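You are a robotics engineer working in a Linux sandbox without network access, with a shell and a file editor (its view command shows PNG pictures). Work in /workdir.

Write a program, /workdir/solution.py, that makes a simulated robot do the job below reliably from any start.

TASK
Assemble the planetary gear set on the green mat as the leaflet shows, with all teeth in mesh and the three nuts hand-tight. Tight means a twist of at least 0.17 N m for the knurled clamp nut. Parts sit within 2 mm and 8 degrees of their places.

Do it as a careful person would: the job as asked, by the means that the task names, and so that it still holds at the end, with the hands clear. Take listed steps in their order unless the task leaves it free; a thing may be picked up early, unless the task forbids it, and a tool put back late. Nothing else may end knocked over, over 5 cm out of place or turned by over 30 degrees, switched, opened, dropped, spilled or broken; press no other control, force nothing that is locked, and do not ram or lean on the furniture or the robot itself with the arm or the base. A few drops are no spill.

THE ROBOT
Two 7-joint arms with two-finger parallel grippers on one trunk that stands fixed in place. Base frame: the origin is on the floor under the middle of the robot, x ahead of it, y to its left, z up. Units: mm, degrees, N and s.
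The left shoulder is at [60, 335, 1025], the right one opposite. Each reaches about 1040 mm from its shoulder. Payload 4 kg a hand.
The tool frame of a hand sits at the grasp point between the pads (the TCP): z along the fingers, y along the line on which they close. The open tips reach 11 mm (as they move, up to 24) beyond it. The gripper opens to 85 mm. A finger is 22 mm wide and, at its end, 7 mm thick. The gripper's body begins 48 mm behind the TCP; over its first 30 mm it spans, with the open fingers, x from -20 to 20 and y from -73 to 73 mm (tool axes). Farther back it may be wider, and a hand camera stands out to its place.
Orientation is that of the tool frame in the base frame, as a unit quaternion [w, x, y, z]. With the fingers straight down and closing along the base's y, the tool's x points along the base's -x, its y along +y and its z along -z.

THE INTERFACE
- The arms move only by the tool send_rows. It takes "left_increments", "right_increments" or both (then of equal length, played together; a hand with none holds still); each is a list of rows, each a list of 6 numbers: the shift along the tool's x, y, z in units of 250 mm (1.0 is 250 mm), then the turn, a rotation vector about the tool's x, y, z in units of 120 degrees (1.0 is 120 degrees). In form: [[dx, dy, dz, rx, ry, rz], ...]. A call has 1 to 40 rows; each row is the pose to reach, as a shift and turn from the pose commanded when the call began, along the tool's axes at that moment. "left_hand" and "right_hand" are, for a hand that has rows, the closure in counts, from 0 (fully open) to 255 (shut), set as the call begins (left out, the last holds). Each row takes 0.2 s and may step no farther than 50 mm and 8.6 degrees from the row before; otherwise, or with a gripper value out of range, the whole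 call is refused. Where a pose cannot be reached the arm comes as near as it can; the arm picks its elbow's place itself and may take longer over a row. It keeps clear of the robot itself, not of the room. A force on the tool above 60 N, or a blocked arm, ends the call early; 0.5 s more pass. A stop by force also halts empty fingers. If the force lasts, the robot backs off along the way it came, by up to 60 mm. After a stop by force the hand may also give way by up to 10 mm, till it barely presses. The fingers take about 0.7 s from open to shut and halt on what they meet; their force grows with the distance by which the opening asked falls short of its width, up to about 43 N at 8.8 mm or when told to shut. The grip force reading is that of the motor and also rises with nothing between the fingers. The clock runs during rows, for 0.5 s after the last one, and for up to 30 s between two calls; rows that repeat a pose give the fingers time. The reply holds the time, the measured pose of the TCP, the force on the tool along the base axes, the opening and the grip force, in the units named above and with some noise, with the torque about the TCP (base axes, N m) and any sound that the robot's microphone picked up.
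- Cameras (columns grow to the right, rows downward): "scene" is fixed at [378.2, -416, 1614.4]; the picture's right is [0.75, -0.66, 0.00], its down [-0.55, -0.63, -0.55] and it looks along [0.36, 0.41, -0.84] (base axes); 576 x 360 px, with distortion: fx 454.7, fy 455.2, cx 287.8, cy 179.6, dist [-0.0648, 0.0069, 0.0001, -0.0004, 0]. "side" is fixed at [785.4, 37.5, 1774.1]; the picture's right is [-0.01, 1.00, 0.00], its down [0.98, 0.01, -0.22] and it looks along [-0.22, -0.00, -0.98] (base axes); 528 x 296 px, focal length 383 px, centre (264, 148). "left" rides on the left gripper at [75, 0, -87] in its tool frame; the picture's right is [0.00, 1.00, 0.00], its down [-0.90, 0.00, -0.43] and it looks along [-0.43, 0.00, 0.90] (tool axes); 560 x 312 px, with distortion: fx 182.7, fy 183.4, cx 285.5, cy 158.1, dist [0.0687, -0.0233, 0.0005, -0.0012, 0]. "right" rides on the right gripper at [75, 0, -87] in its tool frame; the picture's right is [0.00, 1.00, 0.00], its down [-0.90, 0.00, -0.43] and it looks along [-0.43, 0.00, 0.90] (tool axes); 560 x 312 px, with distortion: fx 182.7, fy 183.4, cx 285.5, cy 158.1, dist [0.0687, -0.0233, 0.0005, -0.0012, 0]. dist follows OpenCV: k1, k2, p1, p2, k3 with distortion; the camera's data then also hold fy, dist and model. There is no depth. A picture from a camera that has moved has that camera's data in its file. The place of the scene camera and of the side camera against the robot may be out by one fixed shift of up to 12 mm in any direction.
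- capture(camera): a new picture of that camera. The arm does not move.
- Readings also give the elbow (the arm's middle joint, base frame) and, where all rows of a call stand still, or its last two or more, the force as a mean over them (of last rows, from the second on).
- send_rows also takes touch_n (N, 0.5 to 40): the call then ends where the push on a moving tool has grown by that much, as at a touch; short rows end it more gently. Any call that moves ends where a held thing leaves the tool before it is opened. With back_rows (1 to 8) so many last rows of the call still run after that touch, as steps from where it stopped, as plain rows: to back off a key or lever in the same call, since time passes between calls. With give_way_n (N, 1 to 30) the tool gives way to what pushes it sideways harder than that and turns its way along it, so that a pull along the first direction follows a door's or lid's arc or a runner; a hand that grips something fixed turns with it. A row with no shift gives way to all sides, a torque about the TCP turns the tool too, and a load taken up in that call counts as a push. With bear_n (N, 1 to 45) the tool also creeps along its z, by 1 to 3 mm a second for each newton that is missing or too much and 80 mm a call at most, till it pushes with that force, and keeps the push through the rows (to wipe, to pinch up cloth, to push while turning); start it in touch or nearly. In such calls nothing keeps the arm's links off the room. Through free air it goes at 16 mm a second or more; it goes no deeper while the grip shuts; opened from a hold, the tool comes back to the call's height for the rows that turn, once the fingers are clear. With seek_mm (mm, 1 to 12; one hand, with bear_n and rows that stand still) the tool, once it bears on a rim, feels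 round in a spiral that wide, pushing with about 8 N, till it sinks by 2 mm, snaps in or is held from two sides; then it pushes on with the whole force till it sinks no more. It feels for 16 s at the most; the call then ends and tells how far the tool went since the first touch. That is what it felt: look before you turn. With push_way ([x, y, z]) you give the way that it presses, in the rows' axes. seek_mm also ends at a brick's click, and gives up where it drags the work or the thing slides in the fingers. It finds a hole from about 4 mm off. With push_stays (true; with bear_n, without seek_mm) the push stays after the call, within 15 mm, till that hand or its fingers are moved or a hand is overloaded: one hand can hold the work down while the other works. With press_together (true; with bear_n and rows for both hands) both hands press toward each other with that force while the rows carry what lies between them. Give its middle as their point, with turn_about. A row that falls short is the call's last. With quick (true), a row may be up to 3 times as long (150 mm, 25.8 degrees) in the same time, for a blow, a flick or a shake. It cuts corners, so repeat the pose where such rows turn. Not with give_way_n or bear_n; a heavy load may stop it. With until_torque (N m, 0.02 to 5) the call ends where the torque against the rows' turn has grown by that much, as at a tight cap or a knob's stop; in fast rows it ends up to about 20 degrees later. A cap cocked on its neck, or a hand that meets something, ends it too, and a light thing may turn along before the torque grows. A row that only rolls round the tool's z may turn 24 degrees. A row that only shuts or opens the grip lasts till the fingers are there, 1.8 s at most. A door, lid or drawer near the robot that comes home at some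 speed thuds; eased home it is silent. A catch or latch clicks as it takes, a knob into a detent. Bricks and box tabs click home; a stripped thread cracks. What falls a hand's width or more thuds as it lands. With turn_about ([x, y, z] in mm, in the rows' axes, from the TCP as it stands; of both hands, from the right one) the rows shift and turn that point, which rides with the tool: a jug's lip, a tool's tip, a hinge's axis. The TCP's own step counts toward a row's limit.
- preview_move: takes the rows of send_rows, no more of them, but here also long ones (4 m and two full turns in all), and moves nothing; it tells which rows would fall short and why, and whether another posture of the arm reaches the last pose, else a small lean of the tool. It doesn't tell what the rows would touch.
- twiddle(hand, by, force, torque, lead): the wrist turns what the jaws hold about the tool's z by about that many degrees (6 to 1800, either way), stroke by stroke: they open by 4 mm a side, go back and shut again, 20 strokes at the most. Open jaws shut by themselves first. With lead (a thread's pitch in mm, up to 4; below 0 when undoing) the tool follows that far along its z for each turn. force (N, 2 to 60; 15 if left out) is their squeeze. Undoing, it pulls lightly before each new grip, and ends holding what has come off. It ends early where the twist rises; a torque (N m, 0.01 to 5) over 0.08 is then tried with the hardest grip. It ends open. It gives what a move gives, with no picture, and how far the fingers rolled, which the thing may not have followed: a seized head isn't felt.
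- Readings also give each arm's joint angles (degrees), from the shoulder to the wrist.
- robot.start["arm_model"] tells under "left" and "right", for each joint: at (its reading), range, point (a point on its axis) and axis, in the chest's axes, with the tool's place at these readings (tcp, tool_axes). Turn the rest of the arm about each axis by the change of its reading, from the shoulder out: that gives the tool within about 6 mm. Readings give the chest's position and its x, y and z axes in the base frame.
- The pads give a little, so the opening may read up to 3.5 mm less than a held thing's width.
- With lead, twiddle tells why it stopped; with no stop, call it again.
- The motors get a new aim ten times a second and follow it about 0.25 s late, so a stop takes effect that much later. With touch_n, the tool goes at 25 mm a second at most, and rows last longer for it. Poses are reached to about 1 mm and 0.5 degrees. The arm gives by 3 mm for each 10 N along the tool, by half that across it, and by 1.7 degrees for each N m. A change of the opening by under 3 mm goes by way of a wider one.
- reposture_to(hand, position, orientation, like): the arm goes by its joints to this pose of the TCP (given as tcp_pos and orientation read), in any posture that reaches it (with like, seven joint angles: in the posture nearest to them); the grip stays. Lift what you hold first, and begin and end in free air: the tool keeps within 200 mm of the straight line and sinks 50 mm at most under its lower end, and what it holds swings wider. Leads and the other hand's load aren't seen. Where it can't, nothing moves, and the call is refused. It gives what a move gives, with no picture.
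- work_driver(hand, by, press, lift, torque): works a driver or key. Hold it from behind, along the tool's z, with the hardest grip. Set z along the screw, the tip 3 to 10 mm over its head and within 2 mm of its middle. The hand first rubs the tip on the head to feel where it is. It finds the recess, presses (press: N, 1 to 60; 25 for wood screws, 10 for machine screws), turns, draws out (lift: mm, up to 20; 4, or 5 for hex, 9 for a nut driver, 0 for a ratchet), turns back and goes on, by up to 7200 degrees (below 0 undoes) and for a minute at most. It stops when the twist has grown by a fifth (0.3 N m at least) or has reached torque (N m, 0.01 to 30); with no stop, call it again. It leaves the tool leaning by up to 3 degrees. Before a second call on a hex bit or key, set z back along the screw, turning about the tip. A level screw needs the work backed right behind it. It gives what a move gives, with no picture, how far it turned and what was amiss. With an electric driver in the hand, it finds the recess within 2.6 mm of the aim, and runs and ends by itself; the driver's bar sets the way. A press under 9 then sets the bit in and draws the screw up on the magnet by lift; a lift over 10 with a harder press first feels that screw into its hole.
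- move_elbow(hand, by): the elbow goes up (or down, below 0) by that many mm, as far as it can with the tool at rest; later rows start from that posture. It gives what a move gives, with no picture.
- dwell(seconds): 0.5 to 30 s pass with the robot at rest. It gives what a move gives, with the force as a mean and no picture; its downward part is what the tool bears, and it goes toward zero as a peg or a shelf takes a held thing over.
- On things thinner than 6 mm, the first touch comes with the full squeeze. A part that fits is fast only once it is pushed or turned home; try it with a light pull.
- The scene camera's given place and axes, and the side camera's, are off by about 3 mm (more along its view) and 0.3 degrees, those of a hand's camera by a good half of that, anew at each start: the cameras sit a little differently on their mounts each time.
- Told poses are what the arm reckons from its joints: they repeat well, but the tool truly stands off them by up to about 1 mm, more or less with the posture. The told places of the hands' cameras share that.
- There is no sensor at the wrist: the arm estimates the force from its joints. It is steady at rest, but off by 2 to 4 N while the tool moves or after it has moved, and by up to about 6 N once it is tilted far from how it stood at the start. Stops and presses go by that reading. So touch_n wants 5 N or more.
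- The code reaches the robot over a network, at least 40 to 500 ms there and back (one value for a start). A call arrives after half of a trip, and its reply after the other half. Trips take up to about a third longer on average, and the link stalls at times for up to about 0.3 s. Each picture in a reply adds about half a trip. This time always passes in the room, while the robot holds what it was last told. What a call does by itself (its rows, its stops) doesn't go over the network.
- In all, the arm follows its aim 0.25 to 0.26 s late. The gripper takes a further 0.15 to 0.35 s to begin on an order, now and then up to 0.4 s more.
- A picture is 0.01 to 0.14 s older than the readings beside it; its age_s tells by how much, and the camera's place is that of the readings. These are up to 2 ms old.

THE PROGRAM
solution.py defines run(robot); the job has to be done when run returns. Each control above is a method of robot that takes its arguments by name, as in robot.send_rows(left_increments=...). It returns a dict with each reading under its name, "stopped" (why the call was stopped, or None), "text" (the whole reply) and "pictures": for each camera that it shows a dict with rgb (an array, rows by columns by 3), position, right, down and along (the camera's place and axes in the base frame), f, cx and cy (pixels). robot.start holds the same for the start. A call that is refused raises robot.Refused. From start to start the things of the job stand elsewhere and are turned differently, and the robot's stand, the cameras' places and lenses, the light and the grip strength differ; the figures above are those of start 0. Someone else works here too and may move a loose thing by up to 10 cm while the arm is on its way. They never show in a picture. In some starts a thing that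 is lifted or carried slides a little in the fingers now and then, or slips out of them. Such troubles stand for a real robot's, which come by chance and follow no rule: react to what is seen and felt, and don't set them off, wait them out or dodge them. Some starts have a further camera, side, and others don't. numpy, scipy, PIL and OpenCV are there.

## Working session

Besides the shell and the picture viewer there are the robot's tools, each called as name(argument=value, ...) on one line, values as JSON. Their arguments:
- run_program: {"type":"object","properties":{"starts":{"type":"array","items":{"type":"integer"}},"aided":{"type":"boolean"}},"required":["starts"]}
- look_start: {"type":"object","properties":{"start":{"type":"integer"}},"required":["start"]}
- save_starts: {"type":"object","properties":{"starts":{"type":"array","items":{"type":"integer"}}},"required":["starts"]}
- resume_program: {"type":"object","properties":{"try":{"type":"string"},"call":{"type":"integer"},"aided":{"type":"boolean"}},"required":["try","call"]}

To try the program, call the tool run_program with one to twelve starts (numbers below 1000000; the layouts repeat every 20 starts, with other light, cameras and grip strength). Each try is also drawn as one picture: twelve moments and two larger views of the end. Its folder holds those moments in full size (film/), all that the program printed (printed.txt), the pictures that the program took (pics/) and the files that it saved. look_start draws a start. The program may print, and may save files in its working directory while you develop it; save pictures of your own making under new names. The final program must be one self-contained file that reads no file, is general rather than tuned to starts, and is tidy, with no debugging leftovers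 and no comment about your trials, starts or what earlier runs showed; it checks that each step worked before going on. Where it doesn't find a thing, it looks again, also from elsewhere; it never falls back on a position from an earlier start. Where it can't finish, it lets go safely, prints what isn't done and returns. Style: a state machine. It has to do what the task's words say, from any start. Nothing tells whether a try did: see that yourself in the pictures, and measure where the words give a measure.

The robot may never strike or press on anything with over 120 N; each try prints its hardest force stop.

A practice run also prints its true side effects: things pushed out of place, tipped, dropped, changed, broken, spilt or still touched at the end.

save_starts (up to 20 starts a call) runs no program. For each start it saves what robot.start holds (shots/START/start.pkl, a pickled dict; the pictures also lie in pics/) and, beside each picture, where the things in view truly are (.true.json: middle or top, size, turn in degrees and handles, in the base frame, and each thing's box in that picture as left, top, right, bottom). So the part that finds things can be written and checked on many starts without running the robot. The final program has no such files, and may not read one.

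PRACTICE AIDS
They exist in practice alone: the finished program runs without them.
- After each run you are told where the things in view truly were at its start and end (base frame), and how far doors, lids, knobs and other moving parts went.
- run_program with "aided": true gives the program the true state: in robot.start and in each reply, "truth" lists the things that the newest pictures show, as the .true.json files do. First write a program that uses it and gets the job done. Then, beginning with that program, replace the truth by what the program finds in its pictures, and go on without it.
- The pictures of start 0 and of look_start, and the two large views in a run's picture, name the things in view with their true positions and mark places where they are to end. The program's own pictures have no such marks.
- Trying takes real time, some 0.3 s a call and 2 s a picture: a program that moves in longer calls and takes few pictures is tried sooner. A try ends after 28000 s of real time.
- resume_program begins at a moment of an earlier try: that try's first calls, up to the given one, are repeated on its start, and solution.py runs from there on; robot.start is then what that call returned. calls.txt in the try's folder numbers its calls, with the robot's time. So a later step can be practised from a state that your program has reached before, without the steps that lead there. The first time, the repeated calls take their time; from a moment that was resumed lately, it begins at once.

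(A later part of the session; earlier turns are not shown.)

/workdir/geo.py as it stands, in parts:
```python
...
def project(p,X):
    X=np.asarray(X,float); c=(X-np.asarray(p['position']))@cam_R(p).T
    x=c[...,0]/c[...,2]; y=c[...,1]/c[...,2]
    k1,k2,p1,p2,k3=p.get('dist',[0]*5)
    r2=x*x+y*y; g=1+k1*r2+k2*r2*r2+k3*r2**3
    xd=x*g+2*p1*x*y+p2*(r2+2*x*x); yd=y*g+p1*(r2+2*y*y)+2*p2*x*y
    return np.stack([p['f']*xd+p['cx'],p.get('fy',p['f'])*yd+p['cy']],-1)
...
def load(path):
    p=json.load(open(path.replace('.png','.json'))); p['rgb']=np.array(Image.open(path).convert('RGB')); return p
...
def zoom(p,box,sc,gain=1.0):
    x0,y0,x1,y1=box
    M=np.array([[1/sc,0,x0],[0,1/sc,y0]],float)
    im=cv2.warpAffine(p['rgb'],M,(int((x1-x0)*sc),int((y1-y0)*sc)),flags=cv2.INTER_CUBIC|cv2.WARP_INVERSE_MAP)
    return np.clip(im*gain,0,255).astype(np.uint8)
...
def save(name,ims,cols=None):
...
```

View /workdir/v/a.png

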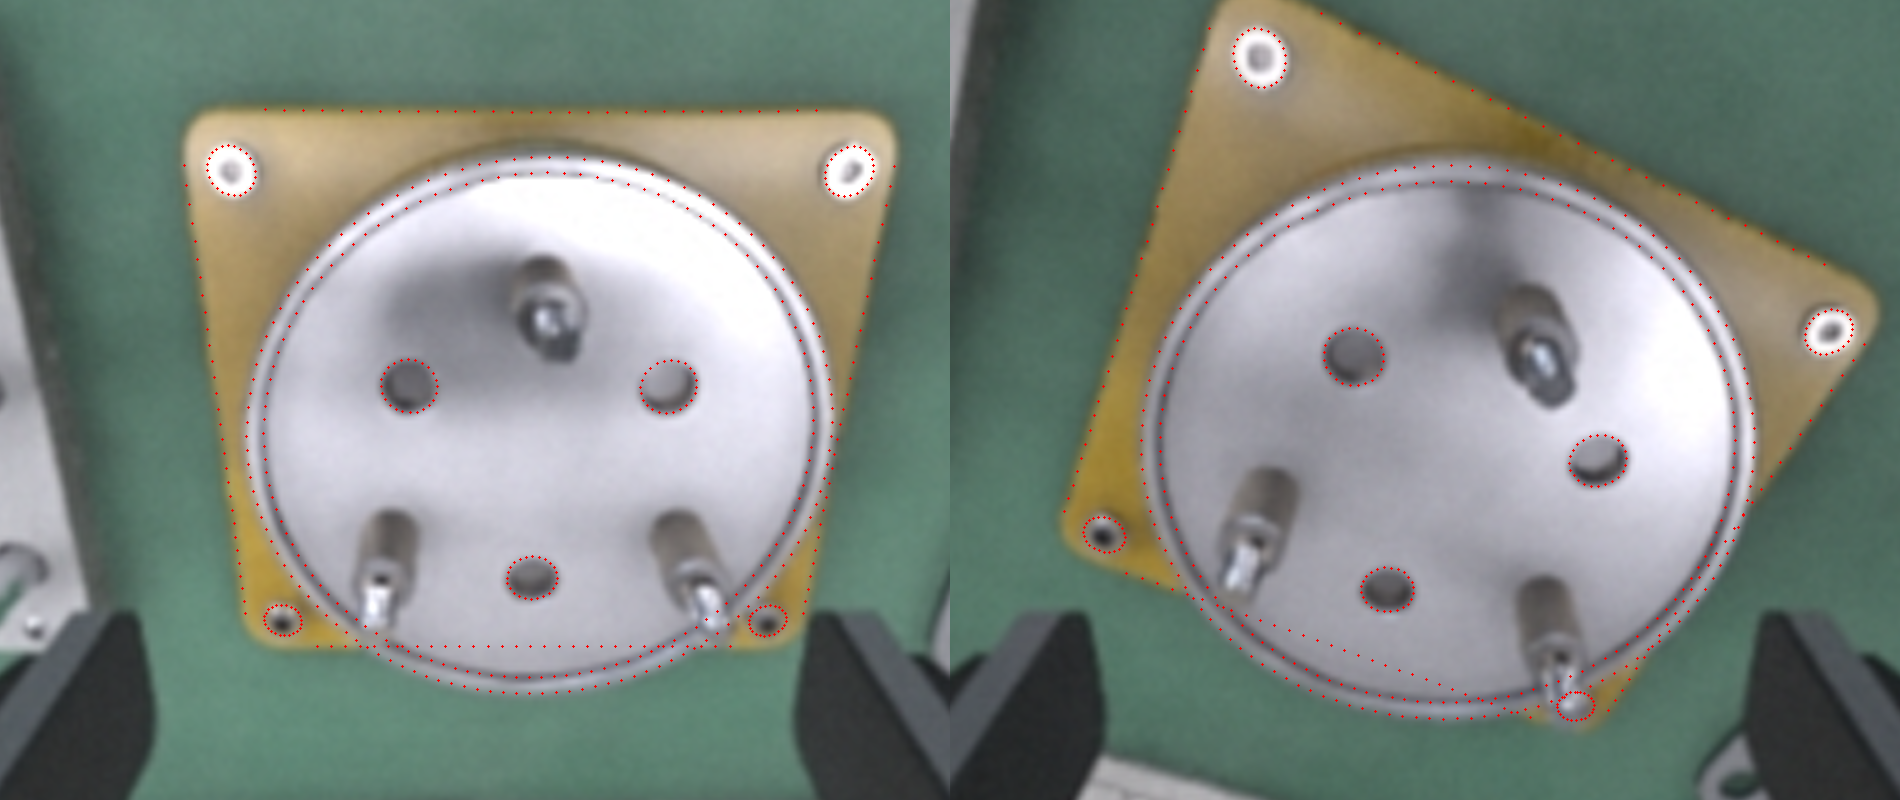

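```bash
cd /workdir; cat > mot.py <<'EOF'
import numpy as np, pickle
from scipy.spatial.transform import Rotation as Rot
np.set_printoptions(precision=2,suppress=True,linewidth=160)
DOWN=np.diag([-1.,1.,-1.])
def quat_R(q): return Rot.from_quat([q[1],q[2],q[3],q[0]]).as_matrix()
def Rz(a): return Rot.from_euler('z',a,degrees=True).as_matrix()
def Ry(a): return Rot.from_euler('y',a,degrees=True).as_matrix()
def att(o): return Rz(o[0])@Ry(o[1])@DOWN@Rz(o[2])
CAM=np.array([75,0,-87.])
def tip(w): return np.interp(w,[0,13,21,31.4,45,65.3,85],[24.6,24.8,24.6,23.9,22.3,18.3,11.6])
class Arm:
    def __init__(s,robot,side):
        s.robot=robot;s.side=side;s.read(robot.start);s.c=s.p.copy();s.C=s.R.copy();s.o=np.zeros(3)
    def read(s,r):
        s.r=r;s.p=np.array(r[s.side+'_tcp_pos'],float);s.R=quat_R(r[s.side+'_orientation'])
        s.F=np.array(r[s.side+'_ft_force']);s.T=np.array(r[s.side+'_ft_torque']);s.w=r[s.side+'_grip_width'];s.q=r[s.side+'_joint angles']
    def err(s): return np.r_[s.p-s.c,Rot.from_matrix(s.R@s.C.T).as_rotvec(degrees=True)]
    def send(s,poses,hand=None,**k):
        rows=[list(np.r_[s.C.T@(p-s.c)/250,Rot.from_matrix(s.C.T@R).as_rotvec(degrees=True)/120]) for p,R in poses]
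        a={s.side+'_increments':rows}
        if hand is not None:a[s.side+'_hand']=int(hand)
        r=s.robot.send_rows(**a,**k);s.read(r);c0=s.c
        s.c,s.C=poses[-1]
        if 'out of reach' in r['text'] : print('REACH',[l for l in r['text'].split('\n') if 'reach' in l]); s.c=s.p.copy(); s.C=s.R.copy()
        elif 'seek_mm' in k or 'bear_n' in k or 'give_way_n' in k: s.c=s.p.copy()
        elif r['stopped']:
            d=s.c-c0
            if 'touch_n' in k and np.linalg.norm(d)>0: s.c=c0+d*((s.p-c0)@d)/(d@d)
            else: s.c=s.p.copy(); s.C=s.R.copy()
        return r
    def go(s,p=None,o=None,hand=None,step=40,hold=1,**k):
        p=s.c if p is None else np.array(p,float); o=s.o if o is None else np.array(o,float)
        n=int(max(1,np.ceil(np.linalg.norm(p-s.c)/step),np.ceil(np.abs(o-s.o).sum()/8)))
        P=[(s.c+(p-s.c)*i/n,att(s.o+(o-s.o)*i/n)) for i in range(1,n+1)];P+=[P[-1]]*hold
        m=20 if np.abs(o-s.o).sum()>150 else 40
        for i in range(0,len(P),m): r=s.send(P[i:i+m],hand,**k)
        s.o=o;return r
    def pic(s):
        r=s.robot.capture(camera=s.side);s.read(r);p=r['pictures'][s.side];p['tcp']=s.p;p['R']=s.R;p['side']=s.side;p['w']=s.w;return p
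EOF
cat mot.py > solution.py; cat >> solution.py <<'EOF'
def run(robot):
    L=Arm(robot,'left');R=Arm(robot,'right');T=robot.start['truth'];D=[]
    names={}
    for t in T: names.setdefault(t['name'],[]).append(t)
    def snap(A,tag,t=None):
        p=A.pic();p['tag']=tag;p['t']=t;p['q']=A.q;D.append(p);print(tag,A.err(),np.array(A.q))
    park={L:[480,420,980],R:[480,-400,980]}
    for A in (L,R): A.go(park[A],(180,25,0))
    for A,views,yaw in ((L,[(570,270),(750,300)],155),(R,[(750,-230),(570,-200),(570,-30)],210)):
        for v in views:
            o=(180,25,0);A.go(np.array([*v,960])-att(o)@CAM,o);snap(A,'survey')
        z=att((yaw,20,0))[:,2];c=np.array([705,40,765.])
        A.go(c-150*z+att((yaw,20,0))[:,1]*40,(yaw,20,0));snap(A,'cal')
        for roll in (-110,0,110):
            A.go(c-80*z,(yaw,20,roll));snap(A,'cal')
        A.go(c+[20,0,75],(yaw,20,0));snap(A,'cal')
        if T[0]['yaw']==-128 and A is R:
            for i in range(8): A.go();print('still',A.err())
            for i in range(8): A.go(A.c+[0,0,5*(-1)**i]);print('small',A.err())
            for i in range(8): A.go(A.c+[0,0,5*(-1)**i],hold=5);print('small hold',A.err())
        for t in T:
            x,y,_=t['centre']
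            if (y>100)!=(A is L): continue
            top=t['foot_top_z'][1]; far=np.hypot(x-60,abs(y)-335)
            o=(yaw if x<800 else 180,20 if far<790 else 32,0)
            A.go([*A.c[:2],850],hold=0);A.go([x,y,850],o,hold=0)
            if 'ring' in t['name'] and 'gear' in t['name']: A.go([x-40,y,800],o,hand=0)
            else: A.go([x,y,top+32],o,hand=0 if 'plate' in t['name'] else 90,hold=3)
            snap(A,t['name'],t)
        A.go([*A.c[:2],880],hold=0);A.go(park[A],(180,25,0),hand=0)
    pickle.dump((T,D),open('data.pkl','wb'))
EOF
```

```text
(no output)
```

run_program(starts=[0,8], aided=true)

```text
start 0: the program crashed; ended at 10 s after 4 calls; force stops 0; side effects: none; picture: runs/005_start0/film.png
truly, at the start (base frame, mm): toothed ring gear middle [620.0, 225.0, 737.0], turned -128.0 degrees; planet pin middle [645.0, -95.0, 755.0], turned 137.0 degrees; bronze planet bush middle [581.0, -43.0, 742.0], turned -151.0 degrees; planet gear middle [676.0, -188.0, 742.0], turned 94.0 degrees; planet pin middle [695.0, -95.0, 755.0], turned -13.0 degrees; bronze planet bush middle [693.0, -313.0, 742.0], turned 144.0 degrees; planet gear middle [670.0, -257.0, 742.0], turned -11.0 degrees; planet pin middle [745.0, -95.0, 755.0], turned 85.0 degrees; bronze planet bush middle [543.0, 36.0, 742.0], turned -176.0 degrees; planet gear middle [757.0, -185.0, 742.0], turned 154.0 degrees; sun gear shaft middle [680.0, 401.0, 757.0], turned 67.0 degrees; carrier top plate middle [766.0, 208.0, 739.0], turned -164.0 degrees; sun shaft bearing middle [785.0, -248.0, 736.0], turned -161.0 degrees; knurled clamp nut middle [614.0, 355.0, 743.0], turned -14.0 degrees; knurled clamp nut middle [851.0, 331.0, 743.0], turned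 10.0 degrees; knurled clamp nut middle [777.0, 379.0, 743.0], turned 31.0 degrees
truly, at the end (base frame, mm): toothed ring gear middle [620.0, 225.0, 737.0], turned -128.0 degrees; planet pin middle [645.0, -95.0, 755.0], turned 137.0 degrees; bronze planet bush middle [581.0, -43.0, 742.0], turned -151.0 degrees; planet gear middle [676.0, -188.0, 742.0], turned 94.0 degrees; planet pin middle [695.0, -95.0, 755.0], turned -13.0 degrees; bronze planet bush middle [693.0, -313.0, 742.0], turned 144.0 degrees; planet gear middle [670.0, -257.0, 742.0], turned -11.0 degrees; planet pin middle [745.0, -95.0, 755.0], turned 85.0 degrees; bronze planet bush middle [543.0, 36.0, 742.0], turned -176.0 degrees; planet gear middle [757.0, -185.0, 742.0], turned 154.0 degrees; sun gear shaft middle [680.0, 401.0, 757.0], turned 67.0 degrees; carrier top plate middle [766.0, 208.0, 739.0], turned -164.0 degrees; sun shaft bearing middle [785.0, -248.0, 736.0], turned -161.0 degrees; knurled clamp nut middle [614.0, 355.0, 743.0], turned -14.0 degrees; knurled clamp nut middle [851.0, 331.0, 743.0], turned 10.0 degrees; knurled clamp nut middle [777.0, 379.0, 743.0], turned 31.0 degrees
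REACH ['right hand out of reach, approached as far as the arm can: row 10 (row 10: joint 6, 7 at its end (1 is at the shoulder); short by 5.0 mm and 4.0 degrees)']
Traceback (most recent call last):
  File "solution.py", line 47, in run
    for A in (L,R): A.go(park[A],(180,25,0))
                    ~~~~^^^^^^^^^^^^^^^^^^^^
  File "solution.py", line 36, in go
    for i in range(0,len(P),m): r=s.send(P[i:i+m],hand,**k)
                                  ~~~~~~^^^^^^^^^^^^^^^^^^^
  File "solution.py", line 22, in send
    r=s.robot.send_rows(**a,**k);s.read(r);c0=s.c
Refused: row 1 steps farther than a row can; nothing moved

start 8: the program crashed; ended at 9 s after 4 calls; force stops 0; side effects: none; picture: runs/005_start8/film.png
truly, at the start (base frame, mm): toothed ring gear middle [620.0, 225.0, 737.0], turned -128.0 degrees; planet pin middle [645.0, -95.0, 755.0], turned 137.0 degrees; bronze planet bush middle [590.0, -205.0, 742.0], turned -108.0 degrees; planet gear middle [656.0, -170.0, 742.0], turned 52.0 degrees; planet pin middle [695.0, -95.0, 755.0], turned -13.0 degrees; bronze planet bush middle [568.0, -154.0, 742.0], turned 93.0 degrees; planet gear middle [638.0, -293.0, 742.0], turned -26.0 degrees; planet pin middle [745.0, -95.0, 755.0], turned 85.0 degrees; bronze planet bush middle [596.0, -11.0, 742.0], turned -156.0 degrees; planet gear middle [792.0, -152.0, 742.0], turned 164.0 degrees; sun gear shaft middle [545.0, 351.0, 757.0], turned 43.0 degrees; carrier top plate middle [766.0, 208.0, 739.0], turned -164.0 degrees; sun shaft bearing middle [725.0, -294.0, 736.0], turned -174.0 degrees; knurled clamp nut middle [723.0, 381.0, 743.0], turned -24.0 degrees; knurled clamp nut middle [633.0, 357.0, 743.0], turned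 -9.0 degrees; knurled clamp nut middle [790.0, 327.0, 743.0], turned -6.0 degrees
truly, at the end (base frame, mm): toothed ring gear middle [620.0, 225.0, 737.0], turned -128.0 degrees; planet pin middle [645.0, -95.0, 755.0], turned 137.0 degrees; bronze planet bush middle [590.0, -205.0, 742.0], turned -108.0 degrees; planet gear middle [656.0, -170.0, 742.0], turned 52.0 degrees; planet pin middle [695.0, -95.0, 755.0], turned -13.0 degrees; bronze planet bush middle [568.0, -154.0, 742.0], turned 93.0 degrees; planet gear middle [638.0, -293.0, 742.0], turned -26.0 degrees; planet pin middle [745.0, -95.0, 755.0], turned 85.0 degrees; bronze planet bush middle [596.0, -11.0, 742.0], turned -156.0 degrees; planet gear middle [792.0, -152.0, 742.0], turned 164.0 degrees; sun gear shaft middle [545.0, 351.0, 757.0], turned 43.0 degrees; carrier top plate middle [766.0, 208.0, 739.0], turned -164.0 degrees; sun shaft bearing middle [725.0, -294.0, 736.0], turned -174.0 degrees; knurled clamp nut middle [723.0, 381.0, 743.0], turned -24.0 degrees; knurled clamp nut middle [633.0, 357.0, 743.0], turned -9.0 degrees; knurled clamp nut middle [790.0, 327.0, 743.0], turned -6.0 degrees
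REACH ['right hand out of reach, approached as far as the arm can: row 10 (row 10: joint 6, 7 at its end (1 is at the shoulder); short by 5.0 mm and 4.0 degrees)']
Traceback (most recent call last):
  File "solution.py", line 47, in run
    for A in (L,R): A.go(park[A],(180,25,0))
                    ~~~~^^^^^^^^^^^^^^^^^^^^
  File "solution.py", line 36, in go
    for i in range(0,len(P),m): r=s.send(P[i:i+m],hand,**k)
                                  ~~~~~~^^^^^^^^^^^^^^^^^^^
  File "solution.py", line 22, in send
    r=s.robot.send_rows(**a,**k);s.read(r);c0=s.c
Refused: row 1 steps farther than a row can; nothing moved
```

```bash
cd /workdir; python3 - <<'EOF'
s=open('solution.py').read()
s=s.replace("for A in (L,R): A.go(park[A],(180,25,0))","L.flip=180;R.flip=-180\n    for A in (L,R): A.go(park[A],(A.flip,0,0))")
s=s.replace("(570,-30)],210)","(570,-30)],-150)").replace("o=(180,25,0);A.go","o=(A.flip,25,0);A.go").replace("yaw if x<800 else 180","yaw if x<800 else A.flip").replace("A.go(park[A],(180,25,0),hand=0)","A.go(park[A],(A.flip,0,0),hand=0)")
open('solution.py','w').write(s)
EOF
```

```text
(no output)
```

run_program(starts=[0], aided=true)

```text
start 0: the program crashed; ended at 16 s after 6 calls; force stops 0; side effects: none; picture: runs/006_start0/film.png
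truly, at the start (base frame, mm): toothed ring gear middle [620.0, 225.0, 737.0], turned -128.0 degrees; planet pin middle [645.0, -95.0, 755.0], turned 137.0 degrees; bronze planet bush middle [581.0, -43.0, 742.0], turned -151.0 degrees; planet gear middle [676.0, -188.0, 742.0], turned 94.0 degrees; planet pin middle [695.0, -95.0, 755.0], turned -13.0 degrees; bronze planet bush middle [693.0, -313.0, 742.0], turned 144.0 degrees; planet gear middle [670.0, -257.0, 742.0], turned -11.0 degrees; planet pin middle [745.0, -95.0, 755.0], turned 85.0 degrees; bronze planet bush middle [543.0, 36.0, 742.0], turned -176.0 degrees; planet gear middle [757.0, -185.0, 742.0], turned 154.0 degrees; sun gear shaft middle [680.0, 401.0, 757.0], turned 67.0 degrees; carrier top plate middle [766.0, 208.0, 739.0], turned -164.0 degrees; sun shaft bearing middle [785.0, -248.0, 736.0], turned -161.0 degrees; knurled clamp nut middle [614.0, 355.0, 743.0], turned -14.0 degrees; knurled clamp nut middle [851.0, 331.0, 743.0], turned 10.0 degrees; knurled clamp nut middle [777.0, 379.0, 743.0], turned 31.0 degrees
truly, at the end (base frame, mm): toothed ring gear middle [620.0, 225.0, 737.0], turned -128.0 degrees; planet pin middle [645.0, -95.0, 755.0], turned 137.0 degrees; bronze planet bush middle [581.0, -43.0, 742.0], turned -151.0 degrees; planet gear middle [676.0, -188.0, 742.0], turned 94.0 degrees; planet pin middle [695.0, -95.0, 755.0], turned -13.0 degrees; bronze planet bush middle [693.0, -313.0, 742.0], turned 144.0 degrees; planet gear middle [670.0, -257.0, 742.0], turned -11.0 degrees; planet pin middle [745.0, -95.0, 755.0], turned 85.0 degrees; bronze planet bush middle [543.0, 36.0, 742.0], turned -176.0 degrees; planet gear middle [757.0, -185.0, 742.0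], turned 154.0 degrees; sun gear shaft middle [680.0, 401.0, 757.0], turned 67.0 degrees; carrier top plate middle [766.0, 208.0, 739.0], turned -164.0 degrees; sun shaft bearing middle [785.0, -248.0, 736.0], turned -161.0 degrees; knurled clamp nut middle [614.0, 355.0, 743.0], turned -14.0 degrees; knurled clamp nut middle [851.0, 331.0, 743.0], turned 10.0 degrees; knurled clamp nut middle [777.0, 379.0, 743.0], turned 31.0 degrees
Traceback (most recent call last):
  File "solution.py", line 51, in run
    o=(A.flip,25,0);A.go(np.array([*v,960])-att(o)@CAM,o);snap(A,'survey')
                                                          ~~~~^^^^^^^^^^^^
  File "solution.py", line 45, in snap
    p=A.pic();p['tag']=tag;p['t']=t;p['q']=A.q;D.append(p);print(tag,A.err(),np.array(A.q))
  File "solution.py", line 39, in pic
    r=s.robot.capture(camera=s.side);s.read(r);p=r['pictures'][s.side];p['tcp']=s.p;p['R']=s.R;p['side']=s.side;p['w']=s.w;return p
                                     ~~~~~~^^^
  File "solution.py", line 15, in read
    s.r=r;s.p=np.array(r[s.side+'_tcp_pos'],float);s.R=quat_R(r[s.side+'_orientation'])
                       ~^^^^^^^^^^^^^^^^^^^
KeyError: 'left_tcp_pos'
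```

```bash
cd /workdir; sed -i "s/r=s.robot.capture(camera=s.side);s.read(r);/r=s.robot.capture(camera=s.side);s.cap=r;/" mot.py solution.py; sed -i "s/    pickle.dump((T,D)/    print(list(L.cap),L.cap['text'])\n    pickle.dump((T,D)/" solution.py; python3 - <<'EOF'
import pickle,numpy as np
from mot import *
A=[]
for s in range(20):
    d=pickle.load(open(f'shots/{s}/start.pkl','rb'))
    for side in ('left','right'):
        R=np.array(d['arm_model'][side]['tool_axes']).T; p=d['pictures'][side]
        A.append(np.r_[R.T@p['along'],R.T@p['right'],R.T@(p['position']-d[side+'_tcp_pos']),p['f'],p['cx'],p['cy'],p['dist'][:2],p['rgb'].shape[:2]])
np.set_printoptions(precision=4)
A=np.array(A);print(A.mean(0),A.std(0),A.min(0),A.max(0),sep='\n')
EOF
```

```text
[ -0.4303   0.0002   0.9027   0.0001   1.      -0.0002  75.1192  -0.064  -87.3852 182.7    285.5    158.1      0.0687  -0.0233 312.     560.    ]
[0.0009 0.0009 0.0004 0.0009 0.     0.0009 0.4195 0.542  0.3306 0.     0.     0.     0.     0.     0.     0.    ]
[ -0.4315  -0.0019   0.9021  -0.0019   1.      -0.0016  74.2609  -0.8475 -87.9594 182.7    285.5    158.1      0.0687  -0.0233 312.     560.    ]
[ -0.428    0.0019   0.9038   0.002    1.       0.0019  75.9687   0.9421 -86.7999 182.7    285.5    158.1      0.0687  -0.0233 312.     560.    ]
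```

run_program(starts=[0], aided=true)

```text
start 0: the program ran to its end; ended at 198 s after 126 calls; force stops 0; side effects: none; picture: runs/007_start0/film.png
truly, at the start (base frame, mm): toothed ring gear middle [620.0, 225.0, 737.0], turned -128.0 degrees; planet pin middle [645.0, -95.0, 755.0], turned 137.0 degrees; bronze planet bush middle [581.0, -43.0, 742.0], turned -151.0 degrees; planet gear middle [676.0, -188.0, 742.0], turned 94.0 degrees; planet pin middle [695.0, -95.0, 755.0], turned -13.0 degrees; bronze planet bush middle [693.0, -313.0, 742.0], turned 144.0 degrees; planet gear middle [670.0, -257.0, 742.0], turned -11.0 degrees; planet pin middle [745.0, -95.0, 755.0], turned 85.0 degrees; bronze planet bush middle [543.0, 36.0, 742.0], turned -176.0 degrees; planet gear middle [757.0, -185.0, 742.0], turned 154.0 degrees; sun gear shaft middle [680.0, 401.0, 757.0], turned 67.0 degrees; carrier top plate middle [766.0, 208.0, 739.0], turned -164.0 degrees; sun shaft bearing middle [785.0, -248.0, 736.0], turned -161.0 degrees; knurled clamp nut middle [614.0, 355.0, 743.0], turned -14.0 degrees; knurled clamp nut middle [851.0, 331.0, 743.0], turned 10.0 degrees; knurled clamp nut middle [777.0, 379.0, 743.0], turned 31.0 degrees
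truly, at the end (base frame, mm): toothed ring gear middle [578.0, 216.0, 737.0], turned -128.0 degrees; planet pin middle [645.0, -95.0, 755.0], turned 137.0 degrees; bronze planet bush middle [581.0, -43.0, 742.0], turned -151.0 degrees; planet gear middle [676.0, -188.0, 742.0], turned 94.0 degrees; planet pin middle [695.0, -95.0, 755.0], turned -13.0 degrees; bronze planet bush middle [693.0, -313.0, 742.0], turned 144.0 degrees; planet gear middle [670.0, -257.0, 742.0], turned -11.0 degrees; planet pin middle [745.0, -95.0, 755.0], turned 85.0 degrees; bronze planet bush middle [543.0, 36.0, 742.0], turned -176.0 degrees; planet gear middle [757.0, -185.0, 742.0], turned 154.0 degrees; sun gear shaft middle [680.0, 401.0, 757.0], turned 67.0 degrees; carrier top plate middle [766.0, 208.0, 739.0], turned -164.0 degrees; sun shaft bearing middle [785.0, -248.0, 736.0], turned -161.0 degrees; knurled clamp nut middle [614.0, 355.0, 743.0], turned -14.0 degrees; knurled clamp nut middle [851.0, 331.0, 743.0], turned 10.0 degrees; knurled clamp nut middle [777.0, 379.0, 743.0], turned 31.0 degrees
8 -24.2  67.2  22.8  49.1 -10.1]
cal [ 0.1  -0.22 -0.48 -0.01 -0.04 -0.04] [ 11.5  59.9 -43.2  65.   49.5  50.8  81.7]
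cal [-0.2   0.08 -0.28 -0.12  0.19 -0.24] [ 20.1  54.7 -21.1  65.1  24.7  44.1 -15. ]
cal [-0.1   0.18 -0.18  0.23  0.13  0.18] [  31.6   52.5    4.2   66.1   -5.5   41.6 -106. ]
cal [-0.6  -0.2  -0.3  -0.04  0.07  0.13] [ 21.3  60.8 -20.6  50.9  22.5  51.2  -9.8]
still [-0.5  -0.2  -0.1  -0.02  0.08  0.02]
still [-0.5  -0.2  -0.1  -0.02  0.08  0.02]
still [-0.5  -0.2  -0.1  -0.02  0.08  0.02]
still [-0.5  -0.2  -0.1  -0.02  0.08  0.02]
still [-0.5  -0.2  -0.1  -0.02  0.08  0.02]
still [-0.5  -0.2  -0.1  -0.02  0.08  0.02]
still [-0.5  -0.2  -0.1  -0.02  0.08  0.02]
still [-0.5  -0.2  -0.1  -0.02  0.08  0.02]
small [-0.5  -0.4   0.1  -0.02  0.08  0.02]
small [-0.5  -0.2  -1.1  -0.02  0.08  0.02]
small [ 0.   -0.2   0.3  -0.02  0.08  0.02]
small [-0.3  -0.1  -0.5  -0.02  0.08  0.02]
small [-0.2  -0.4   0.1   0.01 -0.03  0.02]
small [-0.4  -0.2  -0.7  -0.02  0.08  0.02]
small [-0.5  -0.4   0.1   0.01 -0.03  0.02]
small [-0.4  -0.5  -0.6  -0.02  0.08  0.02]
small hold [-0.4  -0.5  -0.7  -0.02  0.08  0.02]
small hold [-0.3  -0.2   0.1  -0.02  0.08  0.02]
small hold [-0.5  -0.5  -0.6  -0.02  0.08  0.02]
small hold [-0.1  -0.2   0.2  -0.02  0.08  0.02]
small hold [-0.5  -0.3  -0.4  -0.02  0.08  0.02]
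small hold [-0.4  -0.5  -0.4  -0.02  0.08  0.02]
small hold [-0.4  -0.5  -0.4  -0.02  0.08  0.02]
small hold [-0.4  -0.3  -0.3  -0.02  0.08  0.02]
planet pin [ 0.1   0.9  -0.2  -0.02  0.08  0.02] [  8.4  47.9 -20.2  87.9  24.8  28.1  -9.8]
bronze planet bush [ 0.    0.8  -0.5  -0.02  0.08  0.02] [ 20.3  45.7 -13.1  96.9  26.1  19.9 -21.1]
planet gear [-0.3   0.5  -0.3  -0.02  0.08  0.02] [ -3.9  51.3 -23.5  87.2  24.7  26.9   1.3]
planet pin [ 0.2  -0.4  -0.4  -0.02  0.08  0.02] [  6.6  53.2 -22.8  76.5  24.8  34.8  -5.8]
bronze planet bush [ 0.4  -0.3   0.   -0.02  0.08  0.02] [-20.2  53.7 -29.5  84.5  24.2  30.7  15.9]
planet gear [-0.6   0.    0.3  -0.02  0.08  0.02] [-13.1  50.6 -25.9  90.2  23.9  26.1   9. ]
planet pin [-0.5   0.4   0.2  -0.02  0.08  0.02] [  6.5  58.8 -23.8  63.6  23.4  42.   -0.9]
bronze planet bush [-0.1  -0.9  -0.2  -0.02  0.08  0.02] [ 31.9  46.4 -10.6  94.5  28.5  22.1 -32.8]
planet gear [ 0.1  -0.1   0.   -0.02  0.08  0.02] [ -3.3  60.1 -26.   66.5  23.5  39.1   7.2]
sun shaft bearing [-0.5   0.3   0.3  -0.02  0.08  0.02] [ -9.1  64.  -28.3  60.4  23.2  42.4  14.8]
['stopped', 'text', 'taken', 'truth', 'pictures'] taken
```

```bash
cd /workdir; ls runs/007_start0; python3 - <<'EOF'
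from geo import *
T,D=pickle.load(open('runs/007_start0/data.pkl','rb'))
save('v/a.png',[p['rgb'] for p in D if p['tag']=='survey']+[p['rgb'] for p in D if p['tag']=='cal'][:4],3)
ims=[]
for p in D:
    if p['t']:
        u,v=project(p,p['t']['centre']); h=50 if p['t']['size'][0]<50 else 110
        ims.append(zoom(p,(u-h,v-h,u+h,v+h),200/h,1.2))
save('v/b.png',ims,4)
EOF
```

```text
calls.txt
data.pkl
film
film.png
pics
printed.txt
solution.py
```

View /workdir/v/a.png

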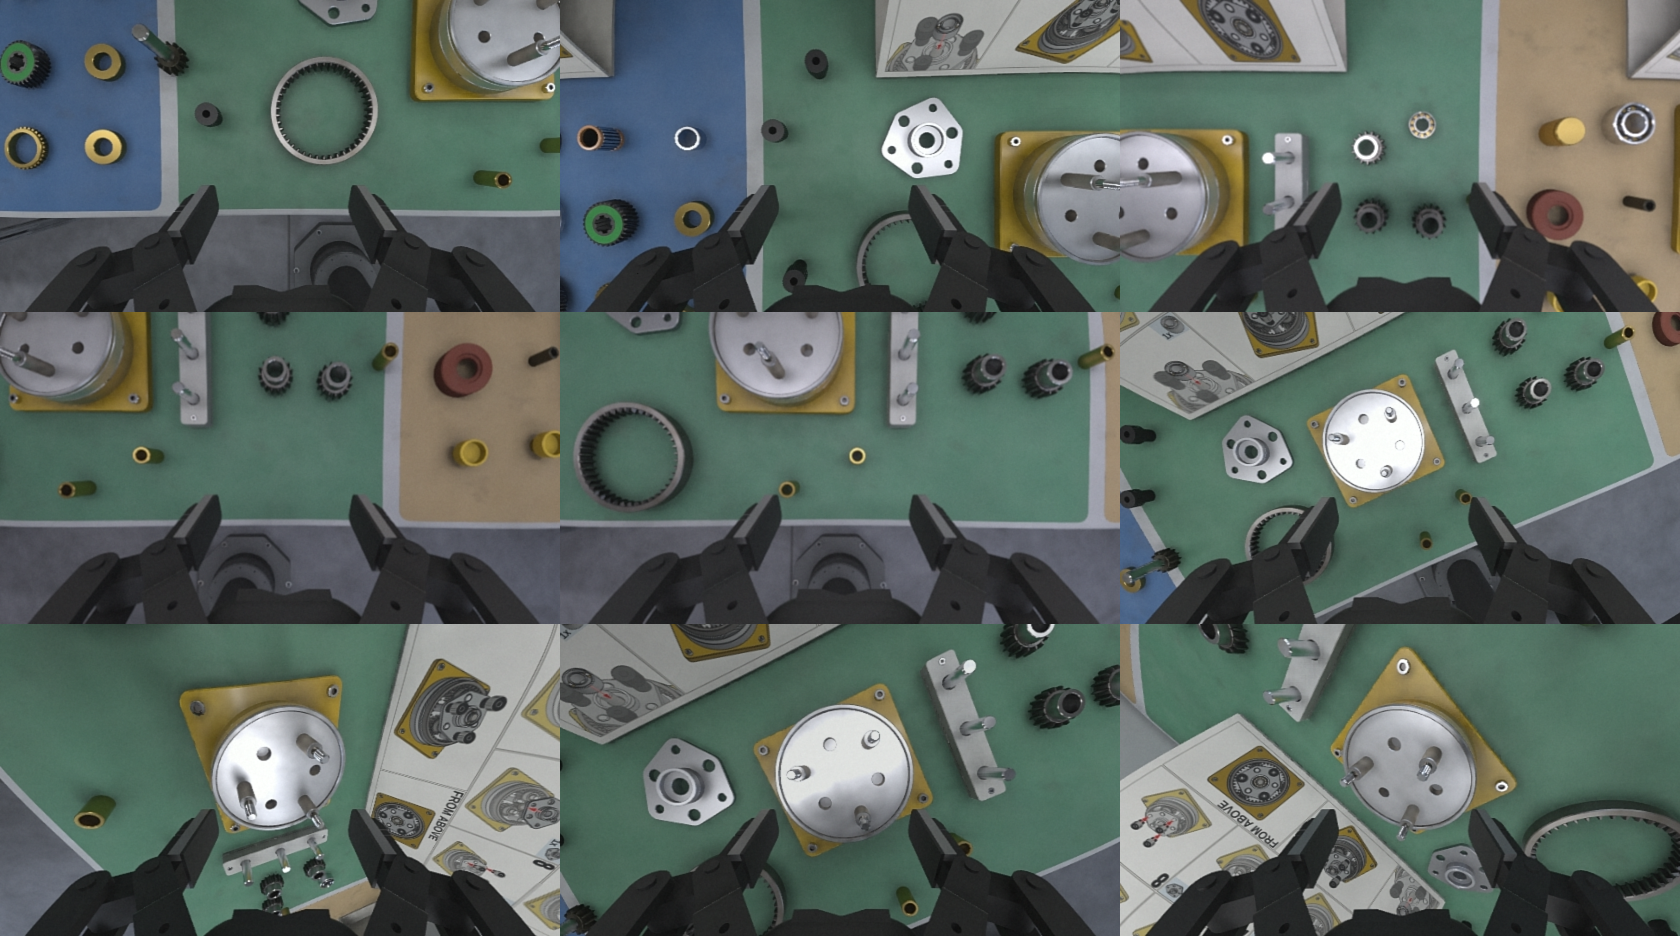

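View /workdir/v/b.png

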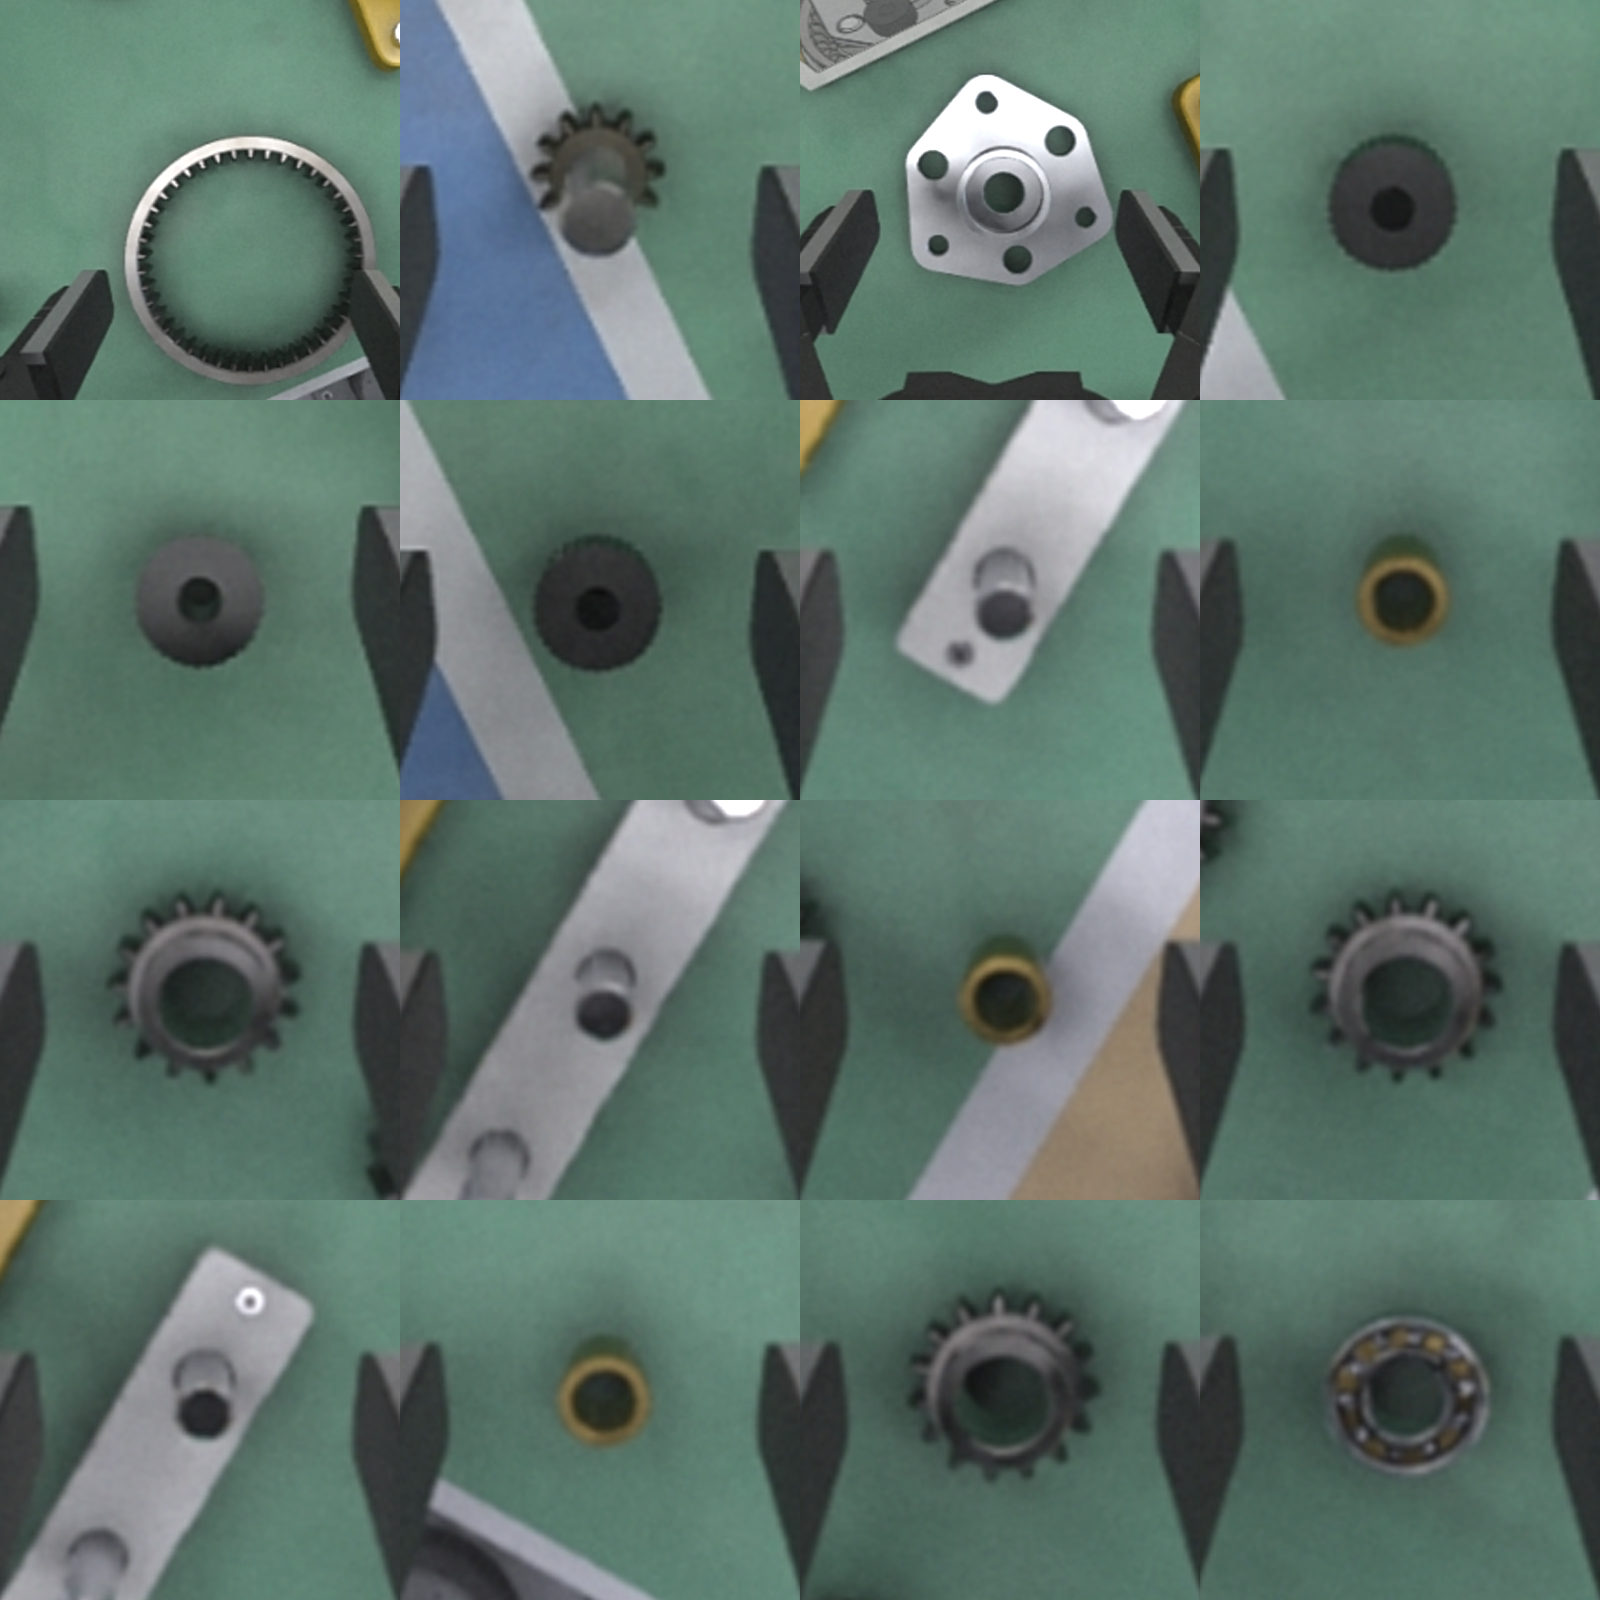

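```bash
cd /workdir; sed -i "s/;print(tag,A.err(),np.array(A.q))//; /print(list(L.cap)/d; s/T\[0\]\['yaw'\]==-128 and A is R/False/" solution.py; sed -i "s/p\['tag'\]=tag;p\['t'\]=t;/p['tag']=tag;p['t']=t;p['truth']=A.cap['truth'];/" solution.py
```

```text
(no output)
```

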